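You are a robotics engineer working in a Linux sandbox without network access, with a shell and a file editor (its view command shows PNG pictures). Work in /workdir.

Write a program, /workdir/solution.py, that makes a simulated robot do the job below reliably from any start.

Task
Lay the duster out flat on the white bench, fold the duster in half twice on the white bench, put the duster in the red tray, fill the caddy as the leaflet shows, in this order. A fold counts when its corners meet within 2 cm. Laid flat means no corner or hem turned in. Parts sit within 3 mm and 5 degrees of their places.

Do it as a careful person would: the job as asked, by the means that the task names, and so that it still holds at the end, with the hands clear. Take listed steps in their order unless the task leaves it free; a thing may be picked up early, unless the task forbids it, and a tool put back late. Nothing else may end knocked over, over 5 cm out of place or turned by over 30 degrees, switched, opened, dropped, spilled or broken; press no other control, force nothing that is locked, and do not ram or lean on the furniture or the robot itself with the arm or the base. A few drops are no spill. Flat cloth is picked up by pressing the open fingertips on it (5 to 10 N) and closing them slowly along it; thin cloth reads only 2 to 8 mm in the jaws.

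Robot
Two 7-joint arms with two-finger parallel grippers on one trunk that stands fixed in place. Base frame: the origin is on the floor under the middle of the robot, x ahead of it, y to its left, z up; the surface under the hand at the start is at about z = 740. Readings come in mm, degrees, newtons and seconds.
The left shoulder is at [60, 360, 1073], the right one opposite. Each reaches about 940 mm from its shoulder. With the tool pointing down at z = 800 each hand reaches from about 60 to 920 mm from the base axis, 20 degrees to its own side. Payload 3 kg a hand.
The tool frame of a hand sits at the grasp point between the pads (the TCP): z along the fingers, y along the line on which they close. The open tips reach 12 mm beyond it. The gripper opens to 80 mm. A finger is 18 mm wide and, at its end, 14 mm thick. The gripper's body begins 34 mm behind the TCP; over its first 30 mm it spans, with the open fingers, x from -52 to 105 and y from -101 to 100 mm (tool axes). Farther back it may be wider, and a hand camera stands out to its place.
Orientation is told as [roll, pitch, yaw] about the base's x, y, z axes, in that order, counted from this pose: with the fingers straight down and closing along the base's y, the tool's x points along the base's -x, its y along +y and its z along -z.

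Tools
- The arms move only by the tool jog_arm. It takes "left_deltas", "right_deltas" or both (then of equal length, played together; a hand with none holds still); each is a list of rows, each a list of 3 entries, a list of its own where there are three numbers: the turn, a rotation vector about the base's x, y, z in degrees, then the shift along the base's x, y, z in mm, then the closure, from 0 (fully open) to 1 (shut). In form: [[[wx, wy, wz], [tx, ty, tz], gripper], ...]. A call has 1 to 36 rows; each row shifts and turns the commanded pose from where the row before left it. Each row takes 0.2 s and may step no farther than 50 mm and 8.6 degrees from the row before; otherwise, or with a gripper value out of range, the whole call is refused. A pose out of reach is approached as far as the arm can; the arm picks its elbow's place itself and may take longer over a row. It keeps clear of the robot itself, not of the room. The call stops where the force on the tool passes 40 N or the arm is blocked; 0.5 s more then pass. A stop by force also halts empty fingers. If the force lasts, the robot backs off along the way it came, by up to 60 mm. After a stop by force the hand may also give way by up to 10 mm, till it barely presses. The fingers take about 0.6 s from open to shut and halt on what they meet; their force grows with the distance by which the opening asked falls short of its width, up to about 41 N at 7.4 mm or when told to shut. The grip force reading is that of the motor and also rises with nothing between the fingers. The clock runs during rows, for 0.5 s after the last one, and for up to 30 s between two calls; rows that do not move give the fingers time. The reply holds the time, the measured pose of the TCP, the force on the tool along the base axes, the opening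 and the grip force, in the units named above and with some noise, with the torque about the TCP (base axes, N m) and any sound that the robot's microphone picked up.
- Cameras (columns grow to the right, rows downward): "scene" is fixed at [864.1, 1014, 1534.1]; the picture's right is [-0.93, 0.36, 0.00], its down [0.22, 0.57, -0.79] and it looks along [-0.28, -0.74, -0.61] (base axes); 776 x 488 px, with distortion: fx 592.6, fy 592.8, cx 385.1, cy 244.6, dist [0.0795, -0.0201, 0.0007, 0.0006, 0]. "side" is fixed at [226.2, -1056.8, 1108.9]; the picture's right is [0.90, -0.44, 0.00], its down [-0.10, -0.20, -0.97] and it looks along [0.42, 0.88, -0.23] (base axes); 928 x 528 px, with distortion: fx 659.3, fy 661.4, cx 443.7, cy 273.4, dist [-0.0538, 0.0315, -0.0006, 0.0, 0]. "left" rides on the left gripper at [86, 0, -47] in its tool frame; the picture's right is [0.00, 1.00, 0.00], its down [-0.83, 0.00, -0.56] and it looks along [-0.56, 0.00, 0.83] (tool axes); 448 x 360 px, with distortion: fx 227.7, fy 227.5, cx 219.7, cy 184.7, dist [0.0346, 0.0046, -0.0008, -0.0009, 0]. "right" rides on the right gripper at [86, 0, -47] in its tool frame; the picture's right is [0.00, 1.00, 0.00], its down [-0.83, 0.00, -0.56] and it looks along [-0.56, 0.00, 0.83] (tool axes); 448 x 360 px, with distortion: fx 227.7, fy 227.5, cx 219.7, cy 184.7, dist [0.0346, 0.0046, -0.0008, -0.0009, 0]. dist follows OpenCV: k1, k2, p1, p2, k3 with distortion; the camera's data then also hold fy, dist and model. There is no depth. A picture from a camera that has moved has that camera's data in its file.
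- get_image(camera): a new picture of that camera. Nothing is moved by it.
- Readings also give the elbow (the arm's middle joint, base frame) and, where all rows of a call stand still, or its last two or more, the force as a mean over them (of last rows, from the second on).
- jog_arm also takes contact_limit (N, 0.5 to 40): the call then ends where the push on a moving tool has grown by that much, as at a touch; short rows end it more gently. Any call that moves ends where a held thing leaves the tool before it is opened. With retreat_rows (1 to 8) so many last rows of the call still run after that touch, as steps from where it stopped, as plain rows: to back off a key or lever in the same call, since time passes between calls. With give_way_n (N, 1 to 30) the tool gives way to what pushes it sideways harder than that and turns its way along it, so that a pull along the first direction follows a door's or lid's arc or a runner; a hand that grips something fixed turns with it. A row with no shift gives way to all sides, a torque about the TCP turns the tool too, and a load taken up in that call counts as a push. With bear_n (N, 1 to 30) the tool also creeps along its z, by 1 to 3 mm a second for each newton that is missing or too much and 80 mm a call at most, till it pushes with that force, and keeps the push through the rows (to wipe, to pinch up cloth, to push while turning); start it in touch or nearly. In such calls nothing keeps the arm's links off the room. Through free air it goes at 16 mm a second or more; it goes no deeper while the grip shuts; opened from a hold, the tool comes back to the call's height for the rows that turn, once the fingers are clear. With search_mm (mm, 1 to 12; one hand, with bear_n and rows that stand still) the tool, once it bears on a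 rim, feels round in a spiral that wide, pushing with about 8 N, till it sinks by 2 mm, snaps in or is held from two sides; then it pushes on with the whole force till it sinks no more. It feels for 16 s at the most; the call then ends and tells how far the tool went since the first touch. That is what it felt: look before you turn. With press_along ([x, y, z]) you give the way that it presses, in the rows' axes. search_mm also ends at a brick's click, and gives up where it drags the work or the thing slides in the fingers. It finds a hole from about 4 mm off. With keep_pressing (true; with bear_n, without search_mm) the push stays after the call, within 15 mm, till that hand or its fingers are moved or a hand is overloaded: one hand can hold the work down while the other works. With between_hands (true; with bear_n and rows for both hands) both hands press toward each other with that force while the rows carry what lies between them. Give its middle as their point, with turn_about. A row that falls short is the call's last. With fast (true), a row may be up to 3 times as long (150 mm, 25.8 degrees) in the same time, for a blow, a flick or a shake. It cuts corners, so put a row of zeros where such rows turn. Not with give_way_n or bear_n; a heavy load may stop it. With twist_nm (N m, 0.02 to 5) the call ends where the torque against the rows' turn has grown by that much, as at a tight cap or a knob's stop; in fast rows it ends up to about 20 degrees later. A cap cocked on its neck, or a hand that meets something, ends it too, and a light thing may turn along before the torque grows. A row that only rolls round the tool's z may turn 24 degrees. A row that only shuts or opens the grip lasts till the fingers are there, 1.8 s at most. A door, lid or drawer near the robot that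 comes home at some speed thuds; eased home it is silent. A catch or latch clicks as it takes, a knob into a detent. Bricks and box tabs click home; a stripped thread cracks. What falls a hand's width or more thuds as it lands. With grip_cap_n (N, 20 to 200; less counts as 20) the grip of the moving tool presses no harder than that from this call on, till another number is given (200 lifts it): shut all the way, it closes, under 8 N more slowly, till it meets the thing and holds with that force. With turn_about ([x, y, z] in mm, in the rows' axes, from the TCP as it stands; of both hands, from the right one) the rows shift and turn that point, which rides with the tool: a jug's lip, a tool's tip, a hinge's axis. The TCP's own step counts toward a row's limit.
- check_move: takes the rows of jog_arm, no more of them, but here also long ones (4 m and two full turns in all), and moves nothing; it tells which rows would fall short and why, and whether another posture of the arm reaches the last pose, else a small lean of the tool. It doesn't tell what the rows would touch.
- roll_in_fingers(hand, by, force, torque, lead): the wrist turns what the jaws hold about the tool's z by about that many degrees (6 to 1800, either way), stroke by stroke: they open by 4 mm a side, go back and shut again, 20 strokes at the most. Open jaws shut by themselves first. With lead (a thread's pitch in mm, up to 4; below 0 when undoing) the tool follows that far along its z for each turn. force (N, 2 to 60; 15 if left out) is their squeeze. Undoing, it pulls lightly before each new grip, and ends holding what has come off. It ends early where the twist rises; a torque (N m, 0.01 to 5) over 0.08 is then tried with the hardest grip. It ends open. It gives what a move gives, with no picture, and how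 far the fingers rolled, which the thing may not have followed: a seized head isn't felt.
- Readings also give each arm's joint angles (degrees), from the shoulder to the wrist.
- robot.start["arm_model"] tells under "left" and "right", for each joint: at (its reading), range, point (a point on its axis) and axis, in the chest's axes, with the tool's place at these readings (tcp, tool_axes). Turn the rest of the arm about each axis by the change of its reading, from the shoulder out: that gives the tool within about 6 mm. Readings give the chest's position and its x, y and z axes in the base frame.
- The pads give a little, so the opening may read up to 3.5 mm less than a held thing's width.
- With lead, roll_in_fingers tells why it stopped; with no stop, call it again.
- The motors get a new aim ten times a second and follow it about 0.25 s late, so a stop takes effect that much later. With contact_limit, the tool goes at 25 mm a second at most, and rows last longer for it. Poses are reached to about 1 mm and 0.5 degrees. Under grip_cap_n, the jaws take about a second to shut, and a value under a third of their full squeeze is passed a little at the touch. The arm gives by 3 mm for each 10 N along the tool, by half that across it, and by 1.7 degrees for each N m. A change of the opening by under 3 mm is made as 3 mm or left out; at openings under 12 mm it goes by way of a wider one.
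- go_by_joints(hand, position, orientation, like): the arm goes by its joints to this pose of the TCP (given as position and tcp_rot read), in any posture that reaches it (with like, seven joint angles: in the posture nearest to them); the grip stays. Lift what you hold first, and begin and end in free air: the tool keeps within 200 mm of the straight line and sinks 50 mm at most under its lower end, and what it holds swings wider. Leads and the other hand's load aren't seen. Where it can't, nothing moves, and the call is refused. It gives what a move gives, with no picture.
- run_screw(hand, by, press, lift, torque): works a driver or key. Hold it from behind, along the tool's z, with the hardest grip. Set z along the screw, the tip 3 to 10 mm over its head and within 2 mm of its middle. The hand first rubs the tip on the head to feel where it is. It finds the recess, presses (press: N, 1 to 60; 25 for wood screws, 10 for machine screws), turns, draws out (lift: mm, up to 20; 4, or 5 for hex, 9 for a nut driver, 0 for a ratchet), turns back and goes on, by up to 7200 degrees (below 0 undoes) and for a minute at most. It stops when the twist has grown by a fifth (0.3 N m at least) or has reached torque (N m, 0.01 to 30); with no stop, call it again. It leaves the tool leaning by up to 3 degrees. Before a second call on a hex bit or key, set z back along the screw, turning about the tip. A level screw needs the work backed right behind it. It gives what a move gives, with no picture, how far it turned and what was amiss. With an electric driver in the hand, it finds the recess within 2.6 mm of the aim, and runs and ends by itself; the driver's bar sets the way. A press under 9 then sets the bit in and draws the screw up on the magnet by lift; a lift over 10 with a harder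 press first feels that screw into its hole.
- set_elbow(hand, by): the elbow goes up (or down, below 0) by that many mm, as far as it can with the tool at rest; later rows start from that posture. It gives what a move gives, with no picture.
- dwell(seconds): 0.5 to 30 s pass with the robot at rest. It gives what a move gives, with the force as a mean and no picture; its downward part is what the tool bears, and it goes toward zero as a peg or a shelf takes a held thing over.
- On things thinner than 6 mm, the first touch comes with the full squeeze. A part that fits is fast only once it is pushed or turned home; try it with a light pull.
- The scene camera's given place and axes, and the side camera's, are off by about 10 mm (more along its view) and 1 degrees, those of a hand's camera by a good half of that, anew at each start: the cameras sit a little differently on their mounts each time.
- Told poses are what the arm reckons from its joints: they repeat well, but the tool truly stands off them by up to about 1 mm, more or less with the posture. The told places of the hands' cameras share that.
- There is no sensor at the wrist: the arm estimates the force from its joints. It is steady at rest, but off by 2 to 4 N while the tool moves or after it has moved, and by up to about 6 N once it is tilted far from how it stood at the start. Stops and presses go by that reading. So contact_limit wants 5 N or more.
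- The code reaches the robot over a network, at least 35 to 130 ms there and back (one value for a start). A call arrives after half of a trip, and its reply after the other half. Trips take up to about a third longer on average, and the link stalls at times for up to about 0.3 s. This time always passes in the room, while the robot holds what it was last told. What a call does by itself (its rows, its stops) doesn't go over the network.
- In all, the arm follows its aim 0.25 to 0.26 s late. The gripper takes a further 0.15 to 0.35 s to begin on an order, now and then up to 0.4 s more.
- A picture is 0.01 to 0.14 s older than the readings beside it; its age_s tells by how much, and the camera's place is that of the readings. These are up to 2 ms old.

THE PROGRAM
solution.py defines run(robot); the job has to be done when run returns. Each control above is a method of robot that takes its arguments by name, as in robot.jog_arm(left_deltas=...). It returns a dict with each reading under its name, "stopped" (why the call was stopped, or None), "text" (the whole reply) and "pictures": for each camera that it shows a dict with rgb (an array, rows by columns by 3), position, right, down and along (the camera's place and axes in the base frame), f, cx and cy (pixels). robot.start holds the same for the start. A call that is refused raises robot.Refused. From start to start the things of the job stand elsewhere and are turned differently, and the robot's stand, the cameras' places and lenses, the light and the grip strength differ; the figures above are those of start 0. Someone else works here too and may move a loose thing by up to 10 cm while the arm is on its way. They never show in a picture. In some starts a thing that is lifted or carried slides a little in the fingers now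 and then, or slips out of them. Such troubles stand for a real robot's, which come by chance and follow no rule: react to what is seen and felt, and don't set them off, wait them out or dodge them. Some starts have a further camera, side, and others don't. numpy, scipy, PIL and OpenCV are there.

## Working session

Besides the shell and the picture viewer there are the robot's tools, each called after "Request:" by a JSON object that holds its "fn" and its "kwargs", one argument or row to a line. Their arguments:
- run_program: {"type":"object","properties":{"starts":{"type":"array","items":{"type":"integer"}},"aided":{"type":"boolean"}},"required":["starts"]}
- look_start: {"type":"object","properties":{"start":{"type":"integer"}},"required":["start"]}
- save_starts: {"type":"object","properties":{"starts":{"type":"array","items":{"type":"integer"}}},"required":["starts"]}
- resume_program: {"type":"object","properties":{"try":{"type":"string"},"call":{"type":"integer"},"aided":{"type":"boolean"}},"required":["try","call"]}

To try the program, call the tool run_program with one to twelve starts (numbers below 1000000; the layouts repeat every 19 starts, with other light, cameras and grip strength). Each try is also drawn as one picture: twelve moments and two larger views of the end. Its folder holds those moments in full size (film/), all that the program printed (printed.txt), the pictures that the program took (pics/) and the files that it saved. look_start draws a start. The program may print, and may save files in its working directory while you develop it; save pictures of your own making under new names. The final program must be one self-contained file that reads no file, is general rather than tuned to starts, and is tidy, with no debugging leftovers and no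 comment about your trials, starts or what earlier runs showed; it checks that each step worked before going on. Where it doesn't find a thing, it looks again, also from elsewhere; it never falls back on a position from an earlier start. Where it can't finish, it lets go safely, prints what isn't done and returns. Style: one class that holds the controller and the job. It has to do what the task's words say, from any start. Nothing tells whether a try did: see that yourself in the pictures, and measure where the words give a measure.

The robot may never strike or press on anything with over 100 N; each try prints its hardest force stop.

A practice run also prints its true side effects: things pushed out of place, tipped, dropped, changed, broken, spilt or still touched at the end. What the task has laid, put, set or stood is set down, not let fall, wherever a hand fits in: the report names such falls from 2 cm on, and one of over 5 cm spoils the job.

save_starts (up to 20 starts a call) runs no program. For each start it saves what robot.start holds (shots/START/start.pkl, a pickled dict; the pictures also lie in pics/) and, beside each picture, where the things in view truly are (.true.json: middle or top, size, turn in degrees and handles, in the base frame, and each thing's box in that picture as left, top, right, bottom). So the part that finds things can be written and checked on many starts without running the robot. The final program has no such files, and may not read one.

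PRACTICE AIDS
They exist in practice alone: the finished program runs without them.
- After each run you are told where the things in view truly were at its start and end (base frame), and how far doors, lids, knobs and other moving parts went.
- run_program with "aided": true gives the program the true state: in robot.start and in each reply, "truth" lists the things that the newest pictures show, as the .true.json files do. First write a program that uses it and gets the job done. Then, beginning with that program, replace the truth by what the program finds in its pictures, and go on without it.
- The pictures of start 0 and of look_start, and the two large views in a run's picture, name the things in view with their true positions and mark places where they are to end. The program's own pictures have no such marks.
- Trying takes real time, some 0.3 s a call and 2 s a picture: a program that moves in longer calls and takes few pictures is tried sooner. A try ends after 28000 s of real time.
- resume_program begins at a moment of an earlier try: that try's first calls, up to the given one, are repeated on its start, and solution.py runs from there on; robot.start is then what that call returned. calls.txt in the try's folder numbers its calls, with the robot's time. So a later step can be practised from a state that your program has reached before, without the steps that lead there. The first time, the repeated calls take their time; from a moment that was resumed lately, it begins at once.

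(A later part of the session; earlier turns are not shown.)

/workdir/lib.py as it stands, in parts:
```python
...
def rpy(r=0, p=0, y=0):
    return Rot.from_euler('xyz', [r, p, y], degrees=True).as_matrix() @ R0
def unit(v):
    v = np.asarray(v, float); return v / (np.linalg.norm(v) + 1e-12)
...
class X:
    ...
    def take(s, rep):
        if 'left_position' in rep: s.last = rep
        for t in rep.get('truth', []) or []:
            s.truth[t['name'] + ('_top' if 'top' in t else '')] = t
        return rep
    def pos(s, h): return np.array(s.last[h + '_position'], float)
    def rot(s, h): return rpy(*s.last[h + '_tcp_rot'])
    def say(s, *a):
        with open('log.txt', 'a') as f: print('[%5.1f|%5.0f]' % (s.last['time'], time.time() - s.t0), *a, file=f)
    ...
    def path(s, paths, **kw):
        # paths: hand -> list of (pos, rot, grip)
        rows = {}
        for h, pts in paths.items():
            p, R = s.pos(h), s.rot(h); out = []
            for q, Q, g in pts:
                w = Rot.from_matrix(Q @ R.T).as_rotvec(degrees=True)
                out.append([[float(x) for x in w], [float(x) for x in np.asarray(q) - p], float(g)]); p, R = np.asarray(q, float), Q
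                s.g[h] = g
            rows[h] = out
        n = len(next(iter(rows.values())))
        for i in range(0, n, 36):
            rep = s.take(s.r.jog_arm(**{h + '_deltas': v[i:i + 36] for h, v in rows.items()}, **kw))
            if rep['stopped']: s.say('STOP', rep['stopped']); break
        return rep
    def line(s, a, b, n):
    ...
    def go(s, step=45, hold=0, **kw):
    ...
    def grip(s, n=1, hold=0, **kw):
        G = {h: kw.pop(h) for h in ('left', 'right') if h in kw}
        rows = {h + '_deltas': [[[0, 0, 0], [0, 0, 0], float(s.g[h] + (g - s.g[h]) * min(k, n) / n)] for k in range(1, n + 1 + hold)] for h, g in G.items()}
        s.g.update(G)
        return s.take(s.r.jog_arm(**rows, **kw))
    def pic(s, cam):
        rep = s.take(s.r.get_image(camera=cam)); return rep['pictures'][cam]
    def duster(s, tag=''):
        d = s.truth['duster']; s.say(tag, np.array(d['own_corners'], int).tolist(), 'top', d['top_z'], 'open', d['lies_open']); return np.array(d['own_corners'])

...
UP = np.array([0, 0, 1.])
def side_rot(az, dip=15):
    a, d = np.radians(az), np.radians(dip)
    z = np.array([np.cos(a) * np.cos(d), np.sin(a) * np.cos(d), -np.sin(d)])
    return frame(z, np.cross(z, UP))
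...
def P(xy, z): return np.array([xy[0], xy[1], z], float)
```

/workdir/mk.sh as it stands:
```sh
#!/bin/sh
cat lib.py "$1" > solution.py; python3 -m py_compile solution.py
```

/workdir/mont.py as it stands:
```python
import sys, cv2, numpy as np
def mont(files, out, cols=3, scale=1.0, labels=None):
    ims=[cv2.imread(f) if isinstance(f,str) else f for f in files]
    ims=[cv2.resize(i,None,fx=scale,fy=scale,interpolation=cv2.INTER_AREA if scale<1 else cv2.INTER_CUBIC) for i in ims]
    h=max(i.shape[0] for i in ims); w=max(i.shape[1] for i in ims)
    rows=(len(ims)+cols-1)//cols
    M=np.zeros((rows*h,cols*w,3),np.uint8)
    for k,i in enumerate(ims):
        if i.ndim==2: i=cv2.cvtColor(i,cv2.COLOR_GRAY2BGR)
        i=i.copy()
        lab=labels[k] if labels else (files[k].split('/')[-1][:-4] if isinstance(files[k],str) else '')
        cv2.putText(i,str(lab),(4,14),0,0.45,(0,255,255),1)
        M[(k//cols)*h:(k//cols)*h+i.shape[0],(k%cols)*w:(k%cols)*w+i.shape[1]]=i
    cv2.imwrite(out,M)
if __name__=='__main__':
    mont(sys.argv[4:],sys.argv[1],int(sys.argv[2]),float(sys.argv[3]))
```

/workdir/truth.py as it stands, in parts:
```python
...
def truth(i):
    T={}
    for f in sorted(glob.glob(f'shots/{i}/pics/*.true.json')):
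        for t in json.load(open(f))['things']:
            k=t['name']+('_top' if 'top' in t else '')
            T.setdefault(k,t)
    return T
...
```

```bash
cd /workdir; d=$(ls -d runs/* | tail -1); echo $d; cat $d/log.txt; python3 mont.py v/a.png 4 0.8 $(ls $d/pics/*right.png | tail -8)
```

```text
runs/005_start5
[ 77.7|    0]  [[746, -66, 763], [751, -383, 741], [420, -396, 743], [418, -62, 744]] top 763.0 open 0.97
[ 91.2|   39] right 2 (30, 30, 45, 60, 8, 7) z 754.6 2.5 w 2.2 2.2 corner rel [ -1.  -1. -19.] after [  1. -14.   0.] 0.96
[106.3|   80] right 1 (30, 30, 45, 60, 8, 7) z 753.7 5.7 w 2.8 2.8 corner rel [  5.  -1. -30.] after [-13.  10.   0.] 0.97
[119.3|  124] right 2 (22, 22, 45, 50, 8, 7) z 754.0 3.5 w 2.2 2.2 corner rel [ -0.  -1. -19.] after [10. -6.  0.] 0.96
[134.1|  167] right 1 (22, 22, 45, 50, 8, 7) z 755.2 6.1 w 0.0 0.0 corner rel [ 21. -24. -74.] after [-4.  0.  0.] 0.96
[148.1|  218] right 2 (25, 25, 135, 60, 8, 7) z 754.1 4.0 w 2.2 2.2 corner rel [-43. -60. -10.] after [ -3. -41.   2.] 0.86
[161.8|  266] right 1 (25, 25, 135, 60, 8, 7) z 754.3 3.6 w 2.0 2.0 corner rel [ 32. -25. -36.] after [ 10. -17.   0.] 0.89
[173.7|  309] right 2 (35, 12, 0, 50, 8, 7) z 753.7 16.9 w 2.5 2.5 corner rel [-14. -10. -29.] after [ 8. -1.  0.] 0.88
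[188.2|  362] right 1 (35, 12, 0, 50, 8, 7) z 754.9 4.1 w 2.2 2.2 corner rel [ -8. -20. -48.] after [-5.  0.  0.] 0.9
[205.9|  434] right 2 (12, 12, 45, 50, 8, 7) z 753.7 4.3 w 2.0 2.0 corner rel [-4.  3.  1.] after [ -7. -13.   3.] 0.9
[221.4|  490] right 1 (12, 12, 45, 50, 8, 7) z 754.2 4.8 w 3.0 3.0 corner rel [  1.   2. -17.] after [ 7. -4.  0.] 0.95
[238.7|  552] right 2 (17, 17, 45, 32, 8, 7) z 754.6 2.4 w 2.5 2.0 corner rel [-20.  -4. -12.] after [-22.  -7.  -3.] 0.95
[253.0|  594] right 1 (17, 17, 45, 32, 8, 7) z 754.3 6.3 w 1.5 1.5 corner rel [ 21.  12. -65.] after [ 0. -3.  0.] 0.96
[270.6|  658] right 2 (25, 25, 0, 80, 8, 7) z 753.8 5.4 w 3.0 3.0 corner rel [-24.  -0. -13.] after [ 3. 16.  0.] 0.9
[293.2|  734] right 1 (25, 25, 0, 80, 8, 7) z 753.7 7.2 w 3.0 3.0 corner rel [ 11. -32. -56.] after [ -4. -16.   0.] 0.83
[296.1|  741]  [[701, -209, 745], [655, -488, 741], [420, -540, 741], [371, -246, 736]] top 769.0 open 0.83
```

View /workdir/v/a.png

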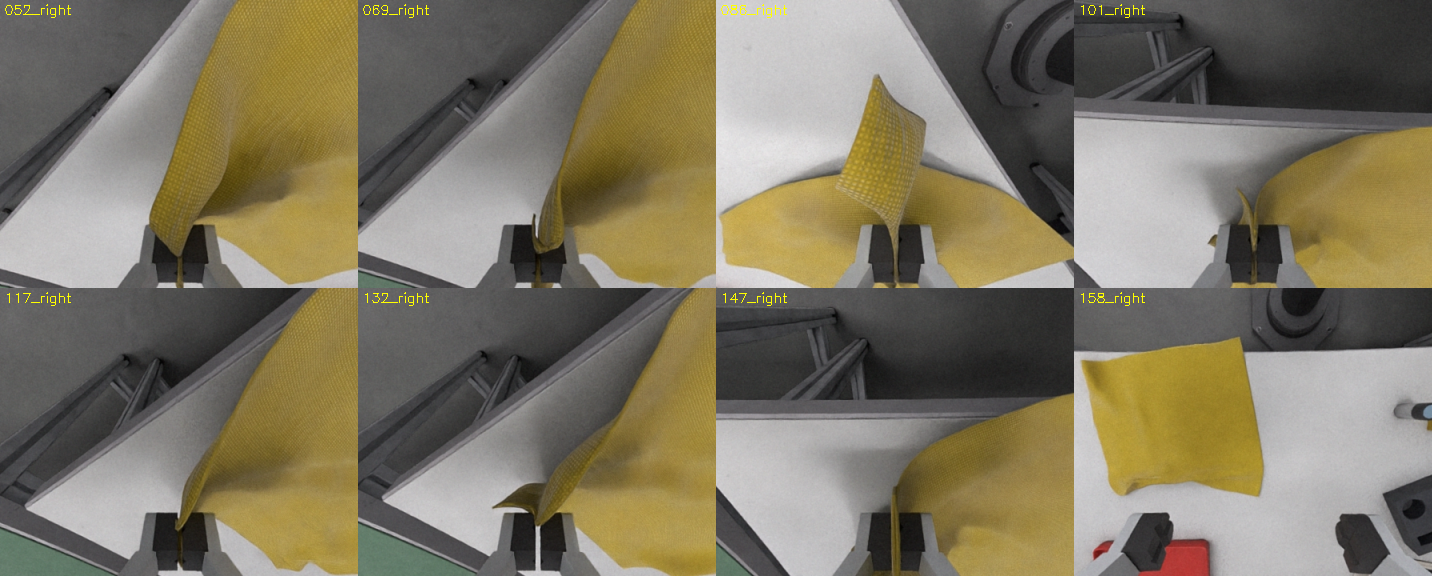

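```bash
cd /workdir; cat >> lib.py <<'E'

def yaw_for(d, near):
    yaw = np.degrees(np.arctan2(d[1], d[0])) - 90
    return near + (yaw - near + 90) % 180 - 90
NEAR = {'left': 60, 'right': -60}
def pinch2(x, G, w=56, F=7, n=5, near=NEAR):
    # G: hand -> (q inner finger place, d outward)
    g = 1 - w / 80
    R = {h: rpy(0, 0, yaw_for(d, near[h])) for h, (q, d) in G.items()}
    x.go(**{h: [(P(q + d * w / 2, 830), R[h], g), (P(q + d * w / 2, 770), R[h], g), (P(q + d * w / 2, 758), R[h], g)] for h, (q, d) in G.items()})
    x.grip(n=6, bear_n=F, **{h: g for h in G})
    for h in G: x.st(h, 'touch')
    rows = {}
    for h, (q, d) in G.items():
        st = [float(v) for v in -P(d, 0) * w / 2 / n]
        rows[h + '_deltas'] = [[[0, 0, 0], st, float(g + (1 - g) * k / n)] for k in range(1, n + 1)] + [[[0, 0, 0], [0, 0, 0], 1.0]] * 2
        x.g[h] = 1.0
    x.take(x.r.jog_arm(bear_n=F, **rows))
    for h in G: x.st(h, 'pinch')
def release(x, D, z, sweep=40, op=0.75):
    x.grip(**{h: op for h in D})
    x.go(step=12, **{h: [(P(x.pos(h) + d * sweep, z), None), (P(x.pos(h) + d * (sweep + 8), z + 30), None)] for h, d in D.items()})
    x.go(**{h: (x.pos(h) + [-30, 0, 110], None) for h in D})
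def look(x, Z, tag):
    x.go(right=(P(Z, 1020) + [20, -10, 0], rpy(0, 25, 0), 0.0), left=([420, 250, 1050], rpy(0, 0, 0), 0.0))
    x.pic('right'); return x.duster(tag)
def stretch(x, d):
    a, b = x.pos('left'), x.pos('right'); u = unit(a - b); m = (a + b) / 2
    x.go(step=5, contact_limit=5, left=(m + u * d / 2, None), right=(m - u * d / 2, None))
    w = np.linalg.norm(x.pos('left') - x.pos('right')); x.say('stretched', w); return w
def order(c):
    i = np.argsort(c[:, 0]); n = sorted(i[:2], key=lambda k: -c[k, 1]); f = sorted(i[2:], key=lambda k: -c[k, 1])
    return n + f
E
python3 - <<'E'
s=open('lib.py').read()
s=s.replace("""            if rep['stopped']: s.say('STOP', rep['stopped']); break
""","""            if rep['stopped']: s.say('STOP', rep['stopped'][:90]); break
        if not rep['stopped'] and any(np.linalg.norm(s.pos(h) - paths[h][-1][0]) > 8 for h in paths):
            s.say('SHORT', [l for l in rep['text'].split('\\n') if not l.startswith(('left_', 'right_', 'chest', 'time', 'truth'))], {h: (s.pos(h), paths[h][-1][0]) for h in paths})
""")
open('lib.py','w').write(s)
E
cat > e5.py <<'E'

def fold1(x, s=32, lat=16):
    c = x.duster(); c[:, 2] = 0; nl, nr, fl, fr = c[order(c)]
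    u = unit(fl - nl + fr - nr); v = unit(nl - nr)
    pinch2(x, {'left': (nl + s * u - lat * v, -u), 'right': (nr + s * u + lat * v, -u)})
    x.duster('pinched')
    if min(x.last['left_grip_width'], x.last['right_grip_width']) < 1: return False
    a = {'left': x.pos('left'), 'right': x.pos('right')}
    b = {'left': P(fl - s * u - lat * v, 761), 'right': P(fr - s * u + lat * v, 761)}
    x.go(step=25, **{h: [(a[h] + (b[h] - a[h]) * t + UP * z, None) for t, z in ((0.08, 35), (0.45, 120), (0.6, 115))] for h in a})
    x.pic('left'); x.pic('right'); x.duster('mid')
    x.go(step=20, **{h: [(a[h] + (b[h] - a[h]) * t + UP * z, None) for t, z in ((0.95, 25), (1, 0))] for h in a}, hold=1)
    x.st('left'); x.st('right'); x.duster('put'); x.pic('right')
    release(x, {'left': u, 'right': u}, 760)
    return True

def run(robot):
    x = X(robot)
    Z = np.array([590, -215.])
    c = x.duster(); c[:, 2] = 0; nl, nr, fl, fr = c[order(c)]
    u = unit(fl - nl + fr - nr); v = unit(nl - nr); s = 32; lat = 16
    pinch2(x, {'left': (nl + s * u - lat * v, -u), 'right': (nr + s * u + lat * v, -u)})
    x.duster('pinched')
    if min(x.last['left_grip_width'], x.last['right_grip_width']) < 1: return
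    w = np.linalg.norm(x.pos('left') - x.pos('right'))
    def both(xx, z): return dict(left=([xx, Z[1] + w / 2, z], None), right=([xx, Z[1] - w / 2, z], None))
    x.go(step=35, **both(500, 900)); x.go(step=35, **both(480, 1110)); x.pic('left'); x.pic('right'); x.duster('hang')
    xe = Z[0] + 165 - s
    W = [both(xe - 370, 1100), both(xe - 330, 1030), both(xe - 130, 830), both(xe - 40, 775), both(xe, 759)]
    x.go(step=25, left=[k['left'] for k in W], right=[k['right'] for k in W]); x.duster('laid'); x.st('left'); x.st('right')
    u = np.array([1., 0, 0])
    release(x, {'left': u, 'right': u}, 758)
    look(x, Z, 'relaid')
    fold1(x)
    look(x, Z + [60, 0], 'fold1')
E
./mk.sh e5.py
```

```text
(no output)
```

Request:
{"fn": "resume_program", "kwargs": {
  "try": "004_start5",
  "call": 33,
  "aided": true
}}

```text
start 5: the program ran to its end; ended at 127 s after 26 calls; force stops 0; side effects: kit tray was pushed out of place; picture: runs/006_start5/film.png
truly, at the start (base frame, mm): duster middle [614.0, -78.0, 764.0], its own corners [[524.0, -16.0, 752.0], [551.0, -94.0, 742.0], [565.0, -138.0, 741.0], [667.0, -25.0, 741.0]], 23% lying open; white bench top [748.0, -50.0, 740.0], turned -90.0 degrees; red tray top [598.0, -375.0, 744.0], turned -90.0 degrees; cleaning caddy middle [704.0, 179.0, 757.0], turned 116.0 degrees; alcohol bottle middle [466.0, 270.0, 792.0], turned 69.0 degrees; swab tube middle [494.0, 371.0, 791.0], turned 94.0 degrees; contact cleaner can middle [554.0, 224.0, 794.0], turned 12.0 degrees; inspection loupe middle [516.0, 74.0, 769.0], turned -83.0 degrees; abrasive block middle [478.0, 438.0, 772.0], turned 157.0 degrees; grease pot middle [601.0, 347.0, 770.0], turned -19.0 degrees; terminal brush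 middle [539.0, 133.0, 781.0], turned 179.0 degrees; red tray middle [598.0, -375.0, 752.0], turned -90.0 degrees; leaflet middle [953.0, 213.0, 873.0], turned -98.0 degrees
truly, at the end (base frame, mm): duster middle [670.0, -213.0, 743.0], its own corners [[711.0, -56.0, 753.0], [750.0, -371.0, 752.0], [754.0, -379.0, 745.0], [754.0, -51.0, 741.0]], 51% lying open; white bench top [748.0, -50.0, 740.0], turned -90.0 degrees; red tray top [928.0, -445.0, 744.0], turned -90.0 degrees; cleaning caddy middle [704.0, 179.0, 757.0], turned 116.0 degrees; alcohol bottle middle [466.0, 270.0, 792.0], turned 69.0 degrees; swab tube middle [494.0, 371.0, 791.0], turned 94.0 degrees; contact cleaner can middle [554.0, 224.0, 794.0], turned 12.0 degrees; inspection loupe middle [516.0, 74.0, 769.0], turned -83.0 degrees; abrasive block middle [478.0, 438.0, 772.0], turned 157.0 degrees; grease pot middle [601.0, 347.0, 770.0], turned -19.0 degrees; terminal brush middle [539.0, 133.0, 781.0], turned 179.0 degrees; red tray middle [928.0, -445.0, 752.0], turned -90.0 degrees
```

```bash
cd /workdir; cat > last.sh <<'E'
#!/bin/sh
d=$(ls -d runs/* | tail -1); echo $d; cut -c1-${2:-170} $d/log.txt; tail -3 $d/calls.txt | tr '\n' ';'; tail -5 $d/printed.txt; rm -f v/a.png; python3 mont.py v/a.png 4 0.8 $(ls $d/pics/*.png | grep -v 000_ | tail -${1:-8})
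E
chmod +x last.sh; ./last.sh 7
```

```text
runs/006_start5
[ 77.7|    0]  [[746, -66, 763], [751, -383, 741], [420, -396, 743], [418, -62, 744]] top 763.0 open 0.97
[ 84.5|   15] touch left [422.3, -77.4, 753.9] [-0.7, 0.1, 90.8] F [-2.0, 0.3, 6.1] w 55.5 0.0 None
[ 84.5|   15] touch right [424.7, -379.4, 753.8] [0.1, 0.3, -89.3] F [-1.4, -1.6, 5.8] w 55.5 0.0 None
[ 86.5|   23] pinch left [449.3, -78.5, 754.1] [-0.1, 0.3, 90.7] F [-4.6, 0.5, 6.8] w 4.2 4.7 None
[ 86.5|   23] pinch right [451.6, -378.6, 754.0] [-0.1, -0.1, -89.4] F [0.1, 0.2, 5.2] w 2.8 7.1 None
[ 86.5|   23] pinched [[746, -58, 752], [748, -387, 741], [452, -394, 746], [447, -81, 756]] top 756.0 open 0.91
[ 90.0|   47] hang [[493, -47, 791], [494, -378, 794], [480, -379, 1102], [478, -67, 1112]] top 1112.0 open 0.11
[ 97.4|   76] laid [[420, -42, 741], [423, -379, 742], [724, -381, 750], [722, -67, 761]] top 761.0 open 0.92
[ 97.4|   76]  left [723.6, -65.1, 758.6] [-0.1, 0.1, 90.8] F [-0.9, -0.6, 0.4] w 1.8 41.7 None
[ 97.4|   76]  right [723.7, -366.1, 758.6] [-0.1, 0.0, -89.4] F [-1.8, -1.1, 2.0] w 2.8 7.1 None
[100.5|   88] SHORT ['left hand out of reach, approached as far as the arm can: row 2 (row 2: the arm is stretched; short by 8.0 mm and 0.0 degrees)', "left joints allow 
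[105.0|  101] relaid [[420, -42, 741], [423, -379, 742], [753, -376, 748], [748, -56, 741]] top 754.0 open 0.98
[105.0|  101]  [[420, -42, 741], [423, -379, 742], [753, -376, 748], [748, -56, 741]] top 754.0 open 0.98
[110.4|  112] touch left [425.4, -57.6, 754.8] [0.0, 0.2, 88.6] F [-1.0, -2.6, 4.9] w 57.5 0.0 None
[110.4|  112] touch right [427.0, -363.2, 753.5] [0.4, -0.1, -91.0] F [-0.6, -2.8, 6.2] w 57.5 0.1 None
[112.4|  122] pinch left [453.3, -58.3, 754.5] [0.2, 0.3, 88.7] F [-2.1, -2.0, 7.6] w 1.0 41.9 None
[112.4|  122] pinch right [455.3, -362.9, 753.9] [0.2, -0.3, -91.0] F [-2.1, 0.1, 10.0] w 3.0 5.9 None
[112.4|  122] pinched [[451, -45, 740], [456, -373, 746], [751, -378, 745], [749, -54, 741]] top 756.0 open 0.88
[115.0|  141] mid [[597, -55, 856], [615, -372, 864], [752, -379, 745], [749, -54, 741]] top 872.0 open 0.54
[117.8|  151]  left [716.3, -71.3, 762.3] [0.4, 0.5, 88.7] F [-1.3, 0.1, 2.6] w 1.0 41.3 None
[117.8|  151]  right [720.5, -358.8, 761.0] [0.1, -0.4, -91.0] F [0.3, -1.7, 1.1] w 3.0 6.3 None
[117.8|  151] put [[704, -62, 746], [721, -369, 753], [754, -379, 745], [753, -53, 741]] top 762.0 open 0.5
[121.8|  171] SHORT ['left hand out of reach, approached as far as the arm can: row 2 (row 2: the arm is stretched; short by 6.0 mm and 0.0 degrees)', "left joints allow 
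[127.1|  184] fold1 [[711, -56, 753], [750, -371, 752], [754, -379, 745], [754, -51, 741]] top 756.0 open 0.51
57 123.4 s jog_arm;58 127.1 s jog_arm;59 127.2 s get_image;
```

View /workdir/v/a.png

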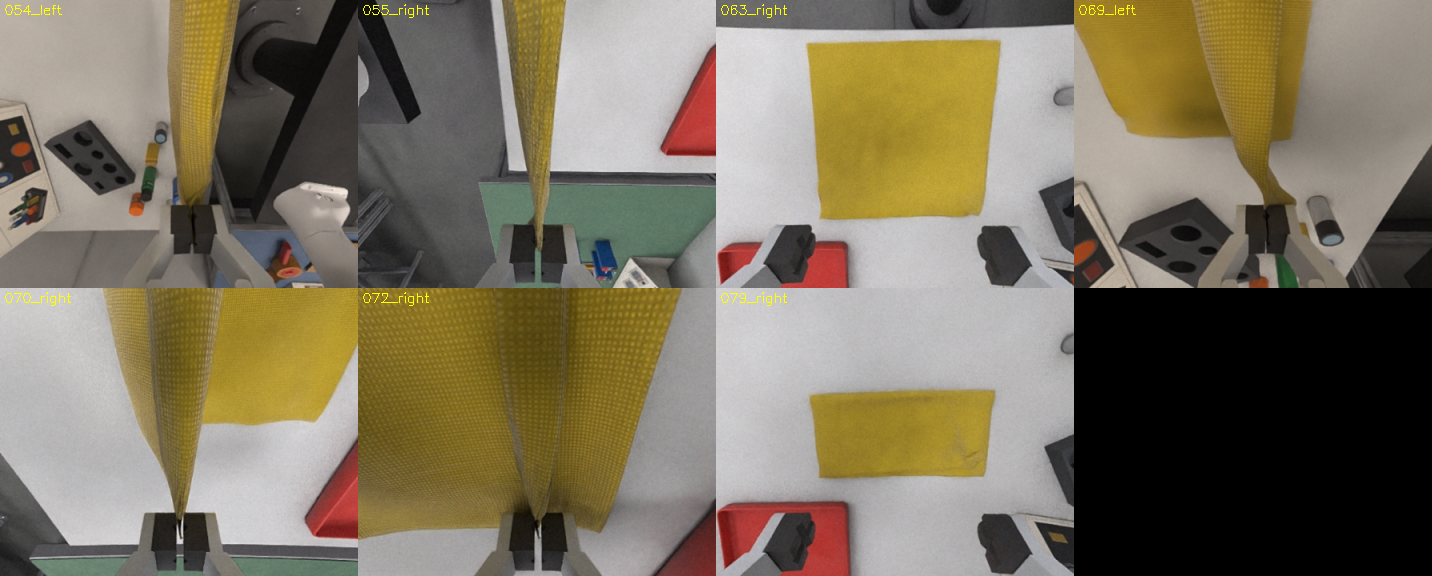

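```bash
cd /workdir
cat > e6.py <<'E'

DATA = []
def views(x, holder, obs, H, yaw0, tag, n=6, step=30):
    V = []
    for k in range(n):
        x.go(**{holder: (H, rpy(0, 0, yaw0 + k * step))}, hold=3)
        p = x.pic(obs); V.append(dict(pic=p, pos=x.pos(holder), rot=x.rot(holder), c=np.array(x.truth['duster']['own_corners']), opos=x.pos(obs), orot=x.rot(obs)))
    DATA.append((tag, V)); pickle.dump(DATA, open('views.pkl', 'wb'))
    return yaw0 + (n - 1) * step

def unfold(x, Z, first):
    c = x.duster(); q = np.array(x.truth['duster']['centre']) + ([10, -40, 0] if first else 0)
    x.go(right=(P(x.pos('right'), max(900, x.pos('right')[2])), None, 0.2), left=([380, 270, 1130], side_rot(-75, -15), 0))
    pinch2(x, {'right': (q, unit([1, 1, 0]))}, w=64)
    H = np.array([500, -150, 1250.])
    x.go(right=[(P([q[0], -230], 810), None), (P(H, 1000), None), (H, rpy(0, 0, -100))], hold=2); x.st('right')
    if x.last['right_grip_width'] < 0.7: return False
    y0 = views(x, 'right', 'left', H, -100, 'heap', 4, 45); c = x.duster('hang')
    RL = side_rot(-65); k1 = int(np.argmin(c[:, 2]))
    az = np.degrees(np.arctan2(*(c[k1] - H)[1::-1]))
    y = y0 + 115 - az; y = float(np.clip((y + 60 + 180) % 360 - 180 - 60, -200, 100))
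    for yy in np.linspace(y0, y, 3)[1:]: x.go(right=(H, rpy(0, 0, yy)))
    c = x.duster('turned'); lo = c[k1] + 18 * unit(H - c[k1])
    x.go(left=[(lo - 100 * RL[:, 2], RL, 0)]); c = x.duster('near')
    lo = c[k1] + 18 * unit(H - c[k1])
    x.go(left=[(lo + 3 * RL[:, 2], RL, 0)], step=30); x.grip(left=1); x.st('left', 'air grasp')
    H = np.array([500, -100, 1250.])
    def drop(h):
        x.go(**{h: [([Z[0] - 100, -200, 1000], rpy(0, 0, 0)), ([Z[0] + 40, -200, 800], None)]}); x.grip(**{h: 0}); x.go(**{h: ([Z[0], -200, 1000], None)}); return False
    if x.last['left_grip_width'] < 0.7:
        x.go(left=([380, 270, 1130], None, 0)); return drop('right')
    x.grip(right=0)
    x.go(right=[([460, -350, 1270], None), ([380, -470, 1100], side_rot(75, -22))], left=[(x.pos('left') + [0, 0, 60], None), (H, rpy(0, 0, -30))], hold=2)
    y0 = views(x, 'left', 'right', H, -30, 'corner'); c = x.duster('corner hang')
    k2 = max(((k1 + 1) % 4, (k1 + 3) % 4), key=lambda k: np.linalg.norm((c[k] - H)[:2]))
    az = np.degrees(np.arctan2(*(c[k2] - H)[1::-1]))
    y = y0 - 105 - az; y = float(np.clip((y - 50 + 180) % 360 - 180 + 50, -120, 220)); x.say('yaw', y)
    for yy in np.linspace(y0, y, 3)[1:]: x.go(left=(H, rpy(0, 0, yy)))
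    RR = side_rot(75, 10)
    q = c[k2] + 12 * unit(H - c[k2]); r = np.linalg.norm((q - H)[:2])
    x.go(right=[(P(H, q[2]) - (r + 90) * RR[:, 2], RR, 0)]); c = x.duster('turned')
    q = c[k2] + 14 * unit(H - c[k2]) + 10 * unit(P((H - c[k2])[:2], 0))
    x.go(right=[(q - 50 * RR[:, 2], RR, 0), (q, RR, 0)], step=35); x.grip(right=1); x.st('right', 'side grasp'); x.duster('side')
    if x.last['right_grip_width'] < 0.7:
        x.go(right=([380, -470, 1100], None, 0)); return drop('left')
    x.go(step=30, left=[([490, Z[1] + 130, 1200], None), ([490, Z[1] + 120, 1110], None)], right=[([490, Z[1] - 80, 1070], side_rot(90, 40)), ([490, Z[1] - 120, 1110], side_rot(90, 75))], hold=2); x.duster('two')
    w = stretch(x, 315)
    lay(x, Z, w - 5, 20, 762); release(x, {'left': np.array([1., 0, 0]), 'right': np.array([1., 0, 0])}, 760)
    return True

def lay(x, Z, w, s, z):
    def both(xx, z): return dict(left=([xx, Z[1] + w / 2, z], None), right=([xx, Z[1] - w / 2, z], None))
    xe = Z[0] + 165 - s
    W = [both(xe - 360, 1100), both(xe - 320, 1030), both(xe - 130, 830), both(xe - 40, max(z, 778)), both(xe, z)]
    x.go(step=30, left=[k['left'] for k in W], right=[k['right'] for k in W])

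def pinch3(x, G, shut, w=56, F=7, n=5):
    g = 1 - w / 80
    R = {h: rpy(0, 0, yaw_for(d, NEAR[h])) for h, (q, d) in G.items()}
    x.go(**{h: [(P(q + d * w / 2, 800), R[h], g), (P(q + d * w / 2, 757), R[h], g)] for h, (q, d) in G.items()}, step=40)
    x.grip(n=6, bear_n=F, **{h: g for h in G})
    rows = {}
    for h, (q, d) in G.items():
        st = [float(v) for v in -P(d, 0) * w / 2 / n]
        rows[h + '_deltas'] = [[[0, 0, 0], st, float(g + (shut - g) * k / n)] for k in range(1, n + 1)] + [[[0, 0, 0], [0, 0, 0], shut]] * 2
        x.g[h] = shut
    x.take(x.r.jog_arm(bear_n=F, **rows))

def cycle(x, Z, rng):
    c = x.duster(); c[:, 2] = 0; o = order(c); nl, nr, fl, fr = c[o]
    v = unit(nl - nr); u = np.array([v[1], -v[0], 0]); K = {'left': o[0], 'right': o[1]}
    shut = float(rng.choice([1.0, 0.985])); rel = str(rng.choice(list('ABCD')))
    var = {}; todo = ['left', 'right']; tip = {}
    for attempt in range(3):
        c = np.array(x.truth['duster']['own_corners']); G = {}
        for h in todo:
            sg = 1 if h == 'left' else -1
            s = int(rng.choice([16, 22, 30])); kind = str(rng.choice(['p12', 'p22', 'diag'])); var[h] = (s, kind)
            if kind == 'diag': d = unit(-u + sg * v); G[h] = (c[K[h]] - d * (s + 8), d)
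            else: G[h] = (c[K[h]] + s * u - sg * int(kind[1:]) * v, -u)
        pinch3(x, G, shut)
        x.go(**{h: (x.pos(h) + [8, 0, 30], None) for h in todo})
        c = np.array(x.truth['duster']['own_corners'])
        for h in list(todo):
            tip[h] = (c[K[h]] - x.pos(h)); t = tip[h]; w = x.last[h + '_grip_width']
            ok = w > 0.6 and t[2] > -34
            x.say('PINCH', json.dumps(dict(h=h, s=var[h][0], kind=var[h][1], shut=shut, ok=bool(ok), w=w, f=x.last[h + '_finger_force'], out=round(float(t @ G[h][1])), z=round(float(t[2])))))
            if ok: todo.remove(h)
        if not todo: break
        x.grip(**{h: 0.3 for h in todo})
    else:
        x.grip(left=0.3, right=0.3); x.go(left=(x.pos('left') + [0, 0, 150], None), right=(x.pos('right') + [0, 0, 150], None)); return
    w = min(np.linalg.norm(x.pos('left') - x.pos('right')), 310)
    x.go(step=45, left=([470, Z[1] + w / 2, 1100], None), right=([470, Z[1] - w / 2, 1100], None))
    z = dict(A=760, B=759, C=775, D=759)[rel]
    lay(x, Z, w, 24, z); p = {h: x.pos(h) for h in K}; held = {h: x.last[h + '_grip_width'] for h in K}
    U = np.array([1., 0, 0])
    if rel in 'AC':
        x.grip(left=0.1, right=0.1); x.go(**{h: (p[h] + [0, 0, 90], None) for h in K})
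    else:
        op = 0.75 if rel == 'B' else 0.4
        x.grip(left=op, right=op)
        x.go(step=12, **{h: [(P(p[h], 757), None), (P(p[h] + U * (30 if rel == 'B' else 45), 757), None), (P(p[h] + U * (30 if rel == 'B' else 45), 790), None)] for h in K})
        x.go(**{h: (p[h] + [0, 0, 90], None) for h in K})
    c = x.duster('cycle')
    for h, far in zip(('left', 'right'), o[2:]):
        k = K[h]; kk = [j for j in ((k + 1) % 4, (k + 3) % 4) if j not in K.values()][0]
        x.say('REL', json.dumps(dict(h=h, s=var[h][0], kind=var[h][1], shut=shut, rel=rel, held=held[h], tipz=round(float(tip[h][2])), d=(c[k] - P(p[h], 741)).round().tolist(), side=round(float(np.linalg.norm((c[k] - c[kk])[:2]))), open=x.truth['duster']['lies_open'])))

def run(robot):
    x = X(robot); rng = np.random.default_rng(int(x.pos('left').sum() * 10))
    B = np.array(x.truth['white bench_top']['top']); T = np.array(x.truth['red tray']['centre'])
    Z = np.array([max(B[0] - 340 + 182, 540), -215.])
    g = T + [-119, 0, 0]; R = rpy(0, 0, -90)
    x.go(right=(P(g, 830), R, 0.5), left=([380, 270, 1130], side_rot(-75, -15)))
    x.go(right=(P(g, 761), R), step=25); x.grip(right=1)
    x.go(right=[(P(g + [40, -70, 0], 762), R), (P([B[0] + 85, g[1] - 70], 762), R)], step=30)
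    x.grip(right=0.5); x.go(right=(x.pos('right') + [-20, 0, 150], R))
    first = True
    while time.time() - x.t0 < 1000:
        if x.truth['duster']['centre'][2] < 700: return
        c = np.array(x.truth['duster']['own_corners']); o = order(c)
        if x.truth['duster']['lies_open'] < 0.7 or np.linalg.norm(c[o[0]] - c[o[1]]) < 270:
            if unfold(x, Z, first):
                DATA.append(('table', look(x, Z, 'first lay'))); x.go(left=([450, 0, 950], rpy(0, 0, 60)), right=([450, -350, 950], rpy(0, 0, -60)))
            first = False
        else: cycle(x, Z, rng)
E
./mk.sh e6.py
```

```text
(no output)
```

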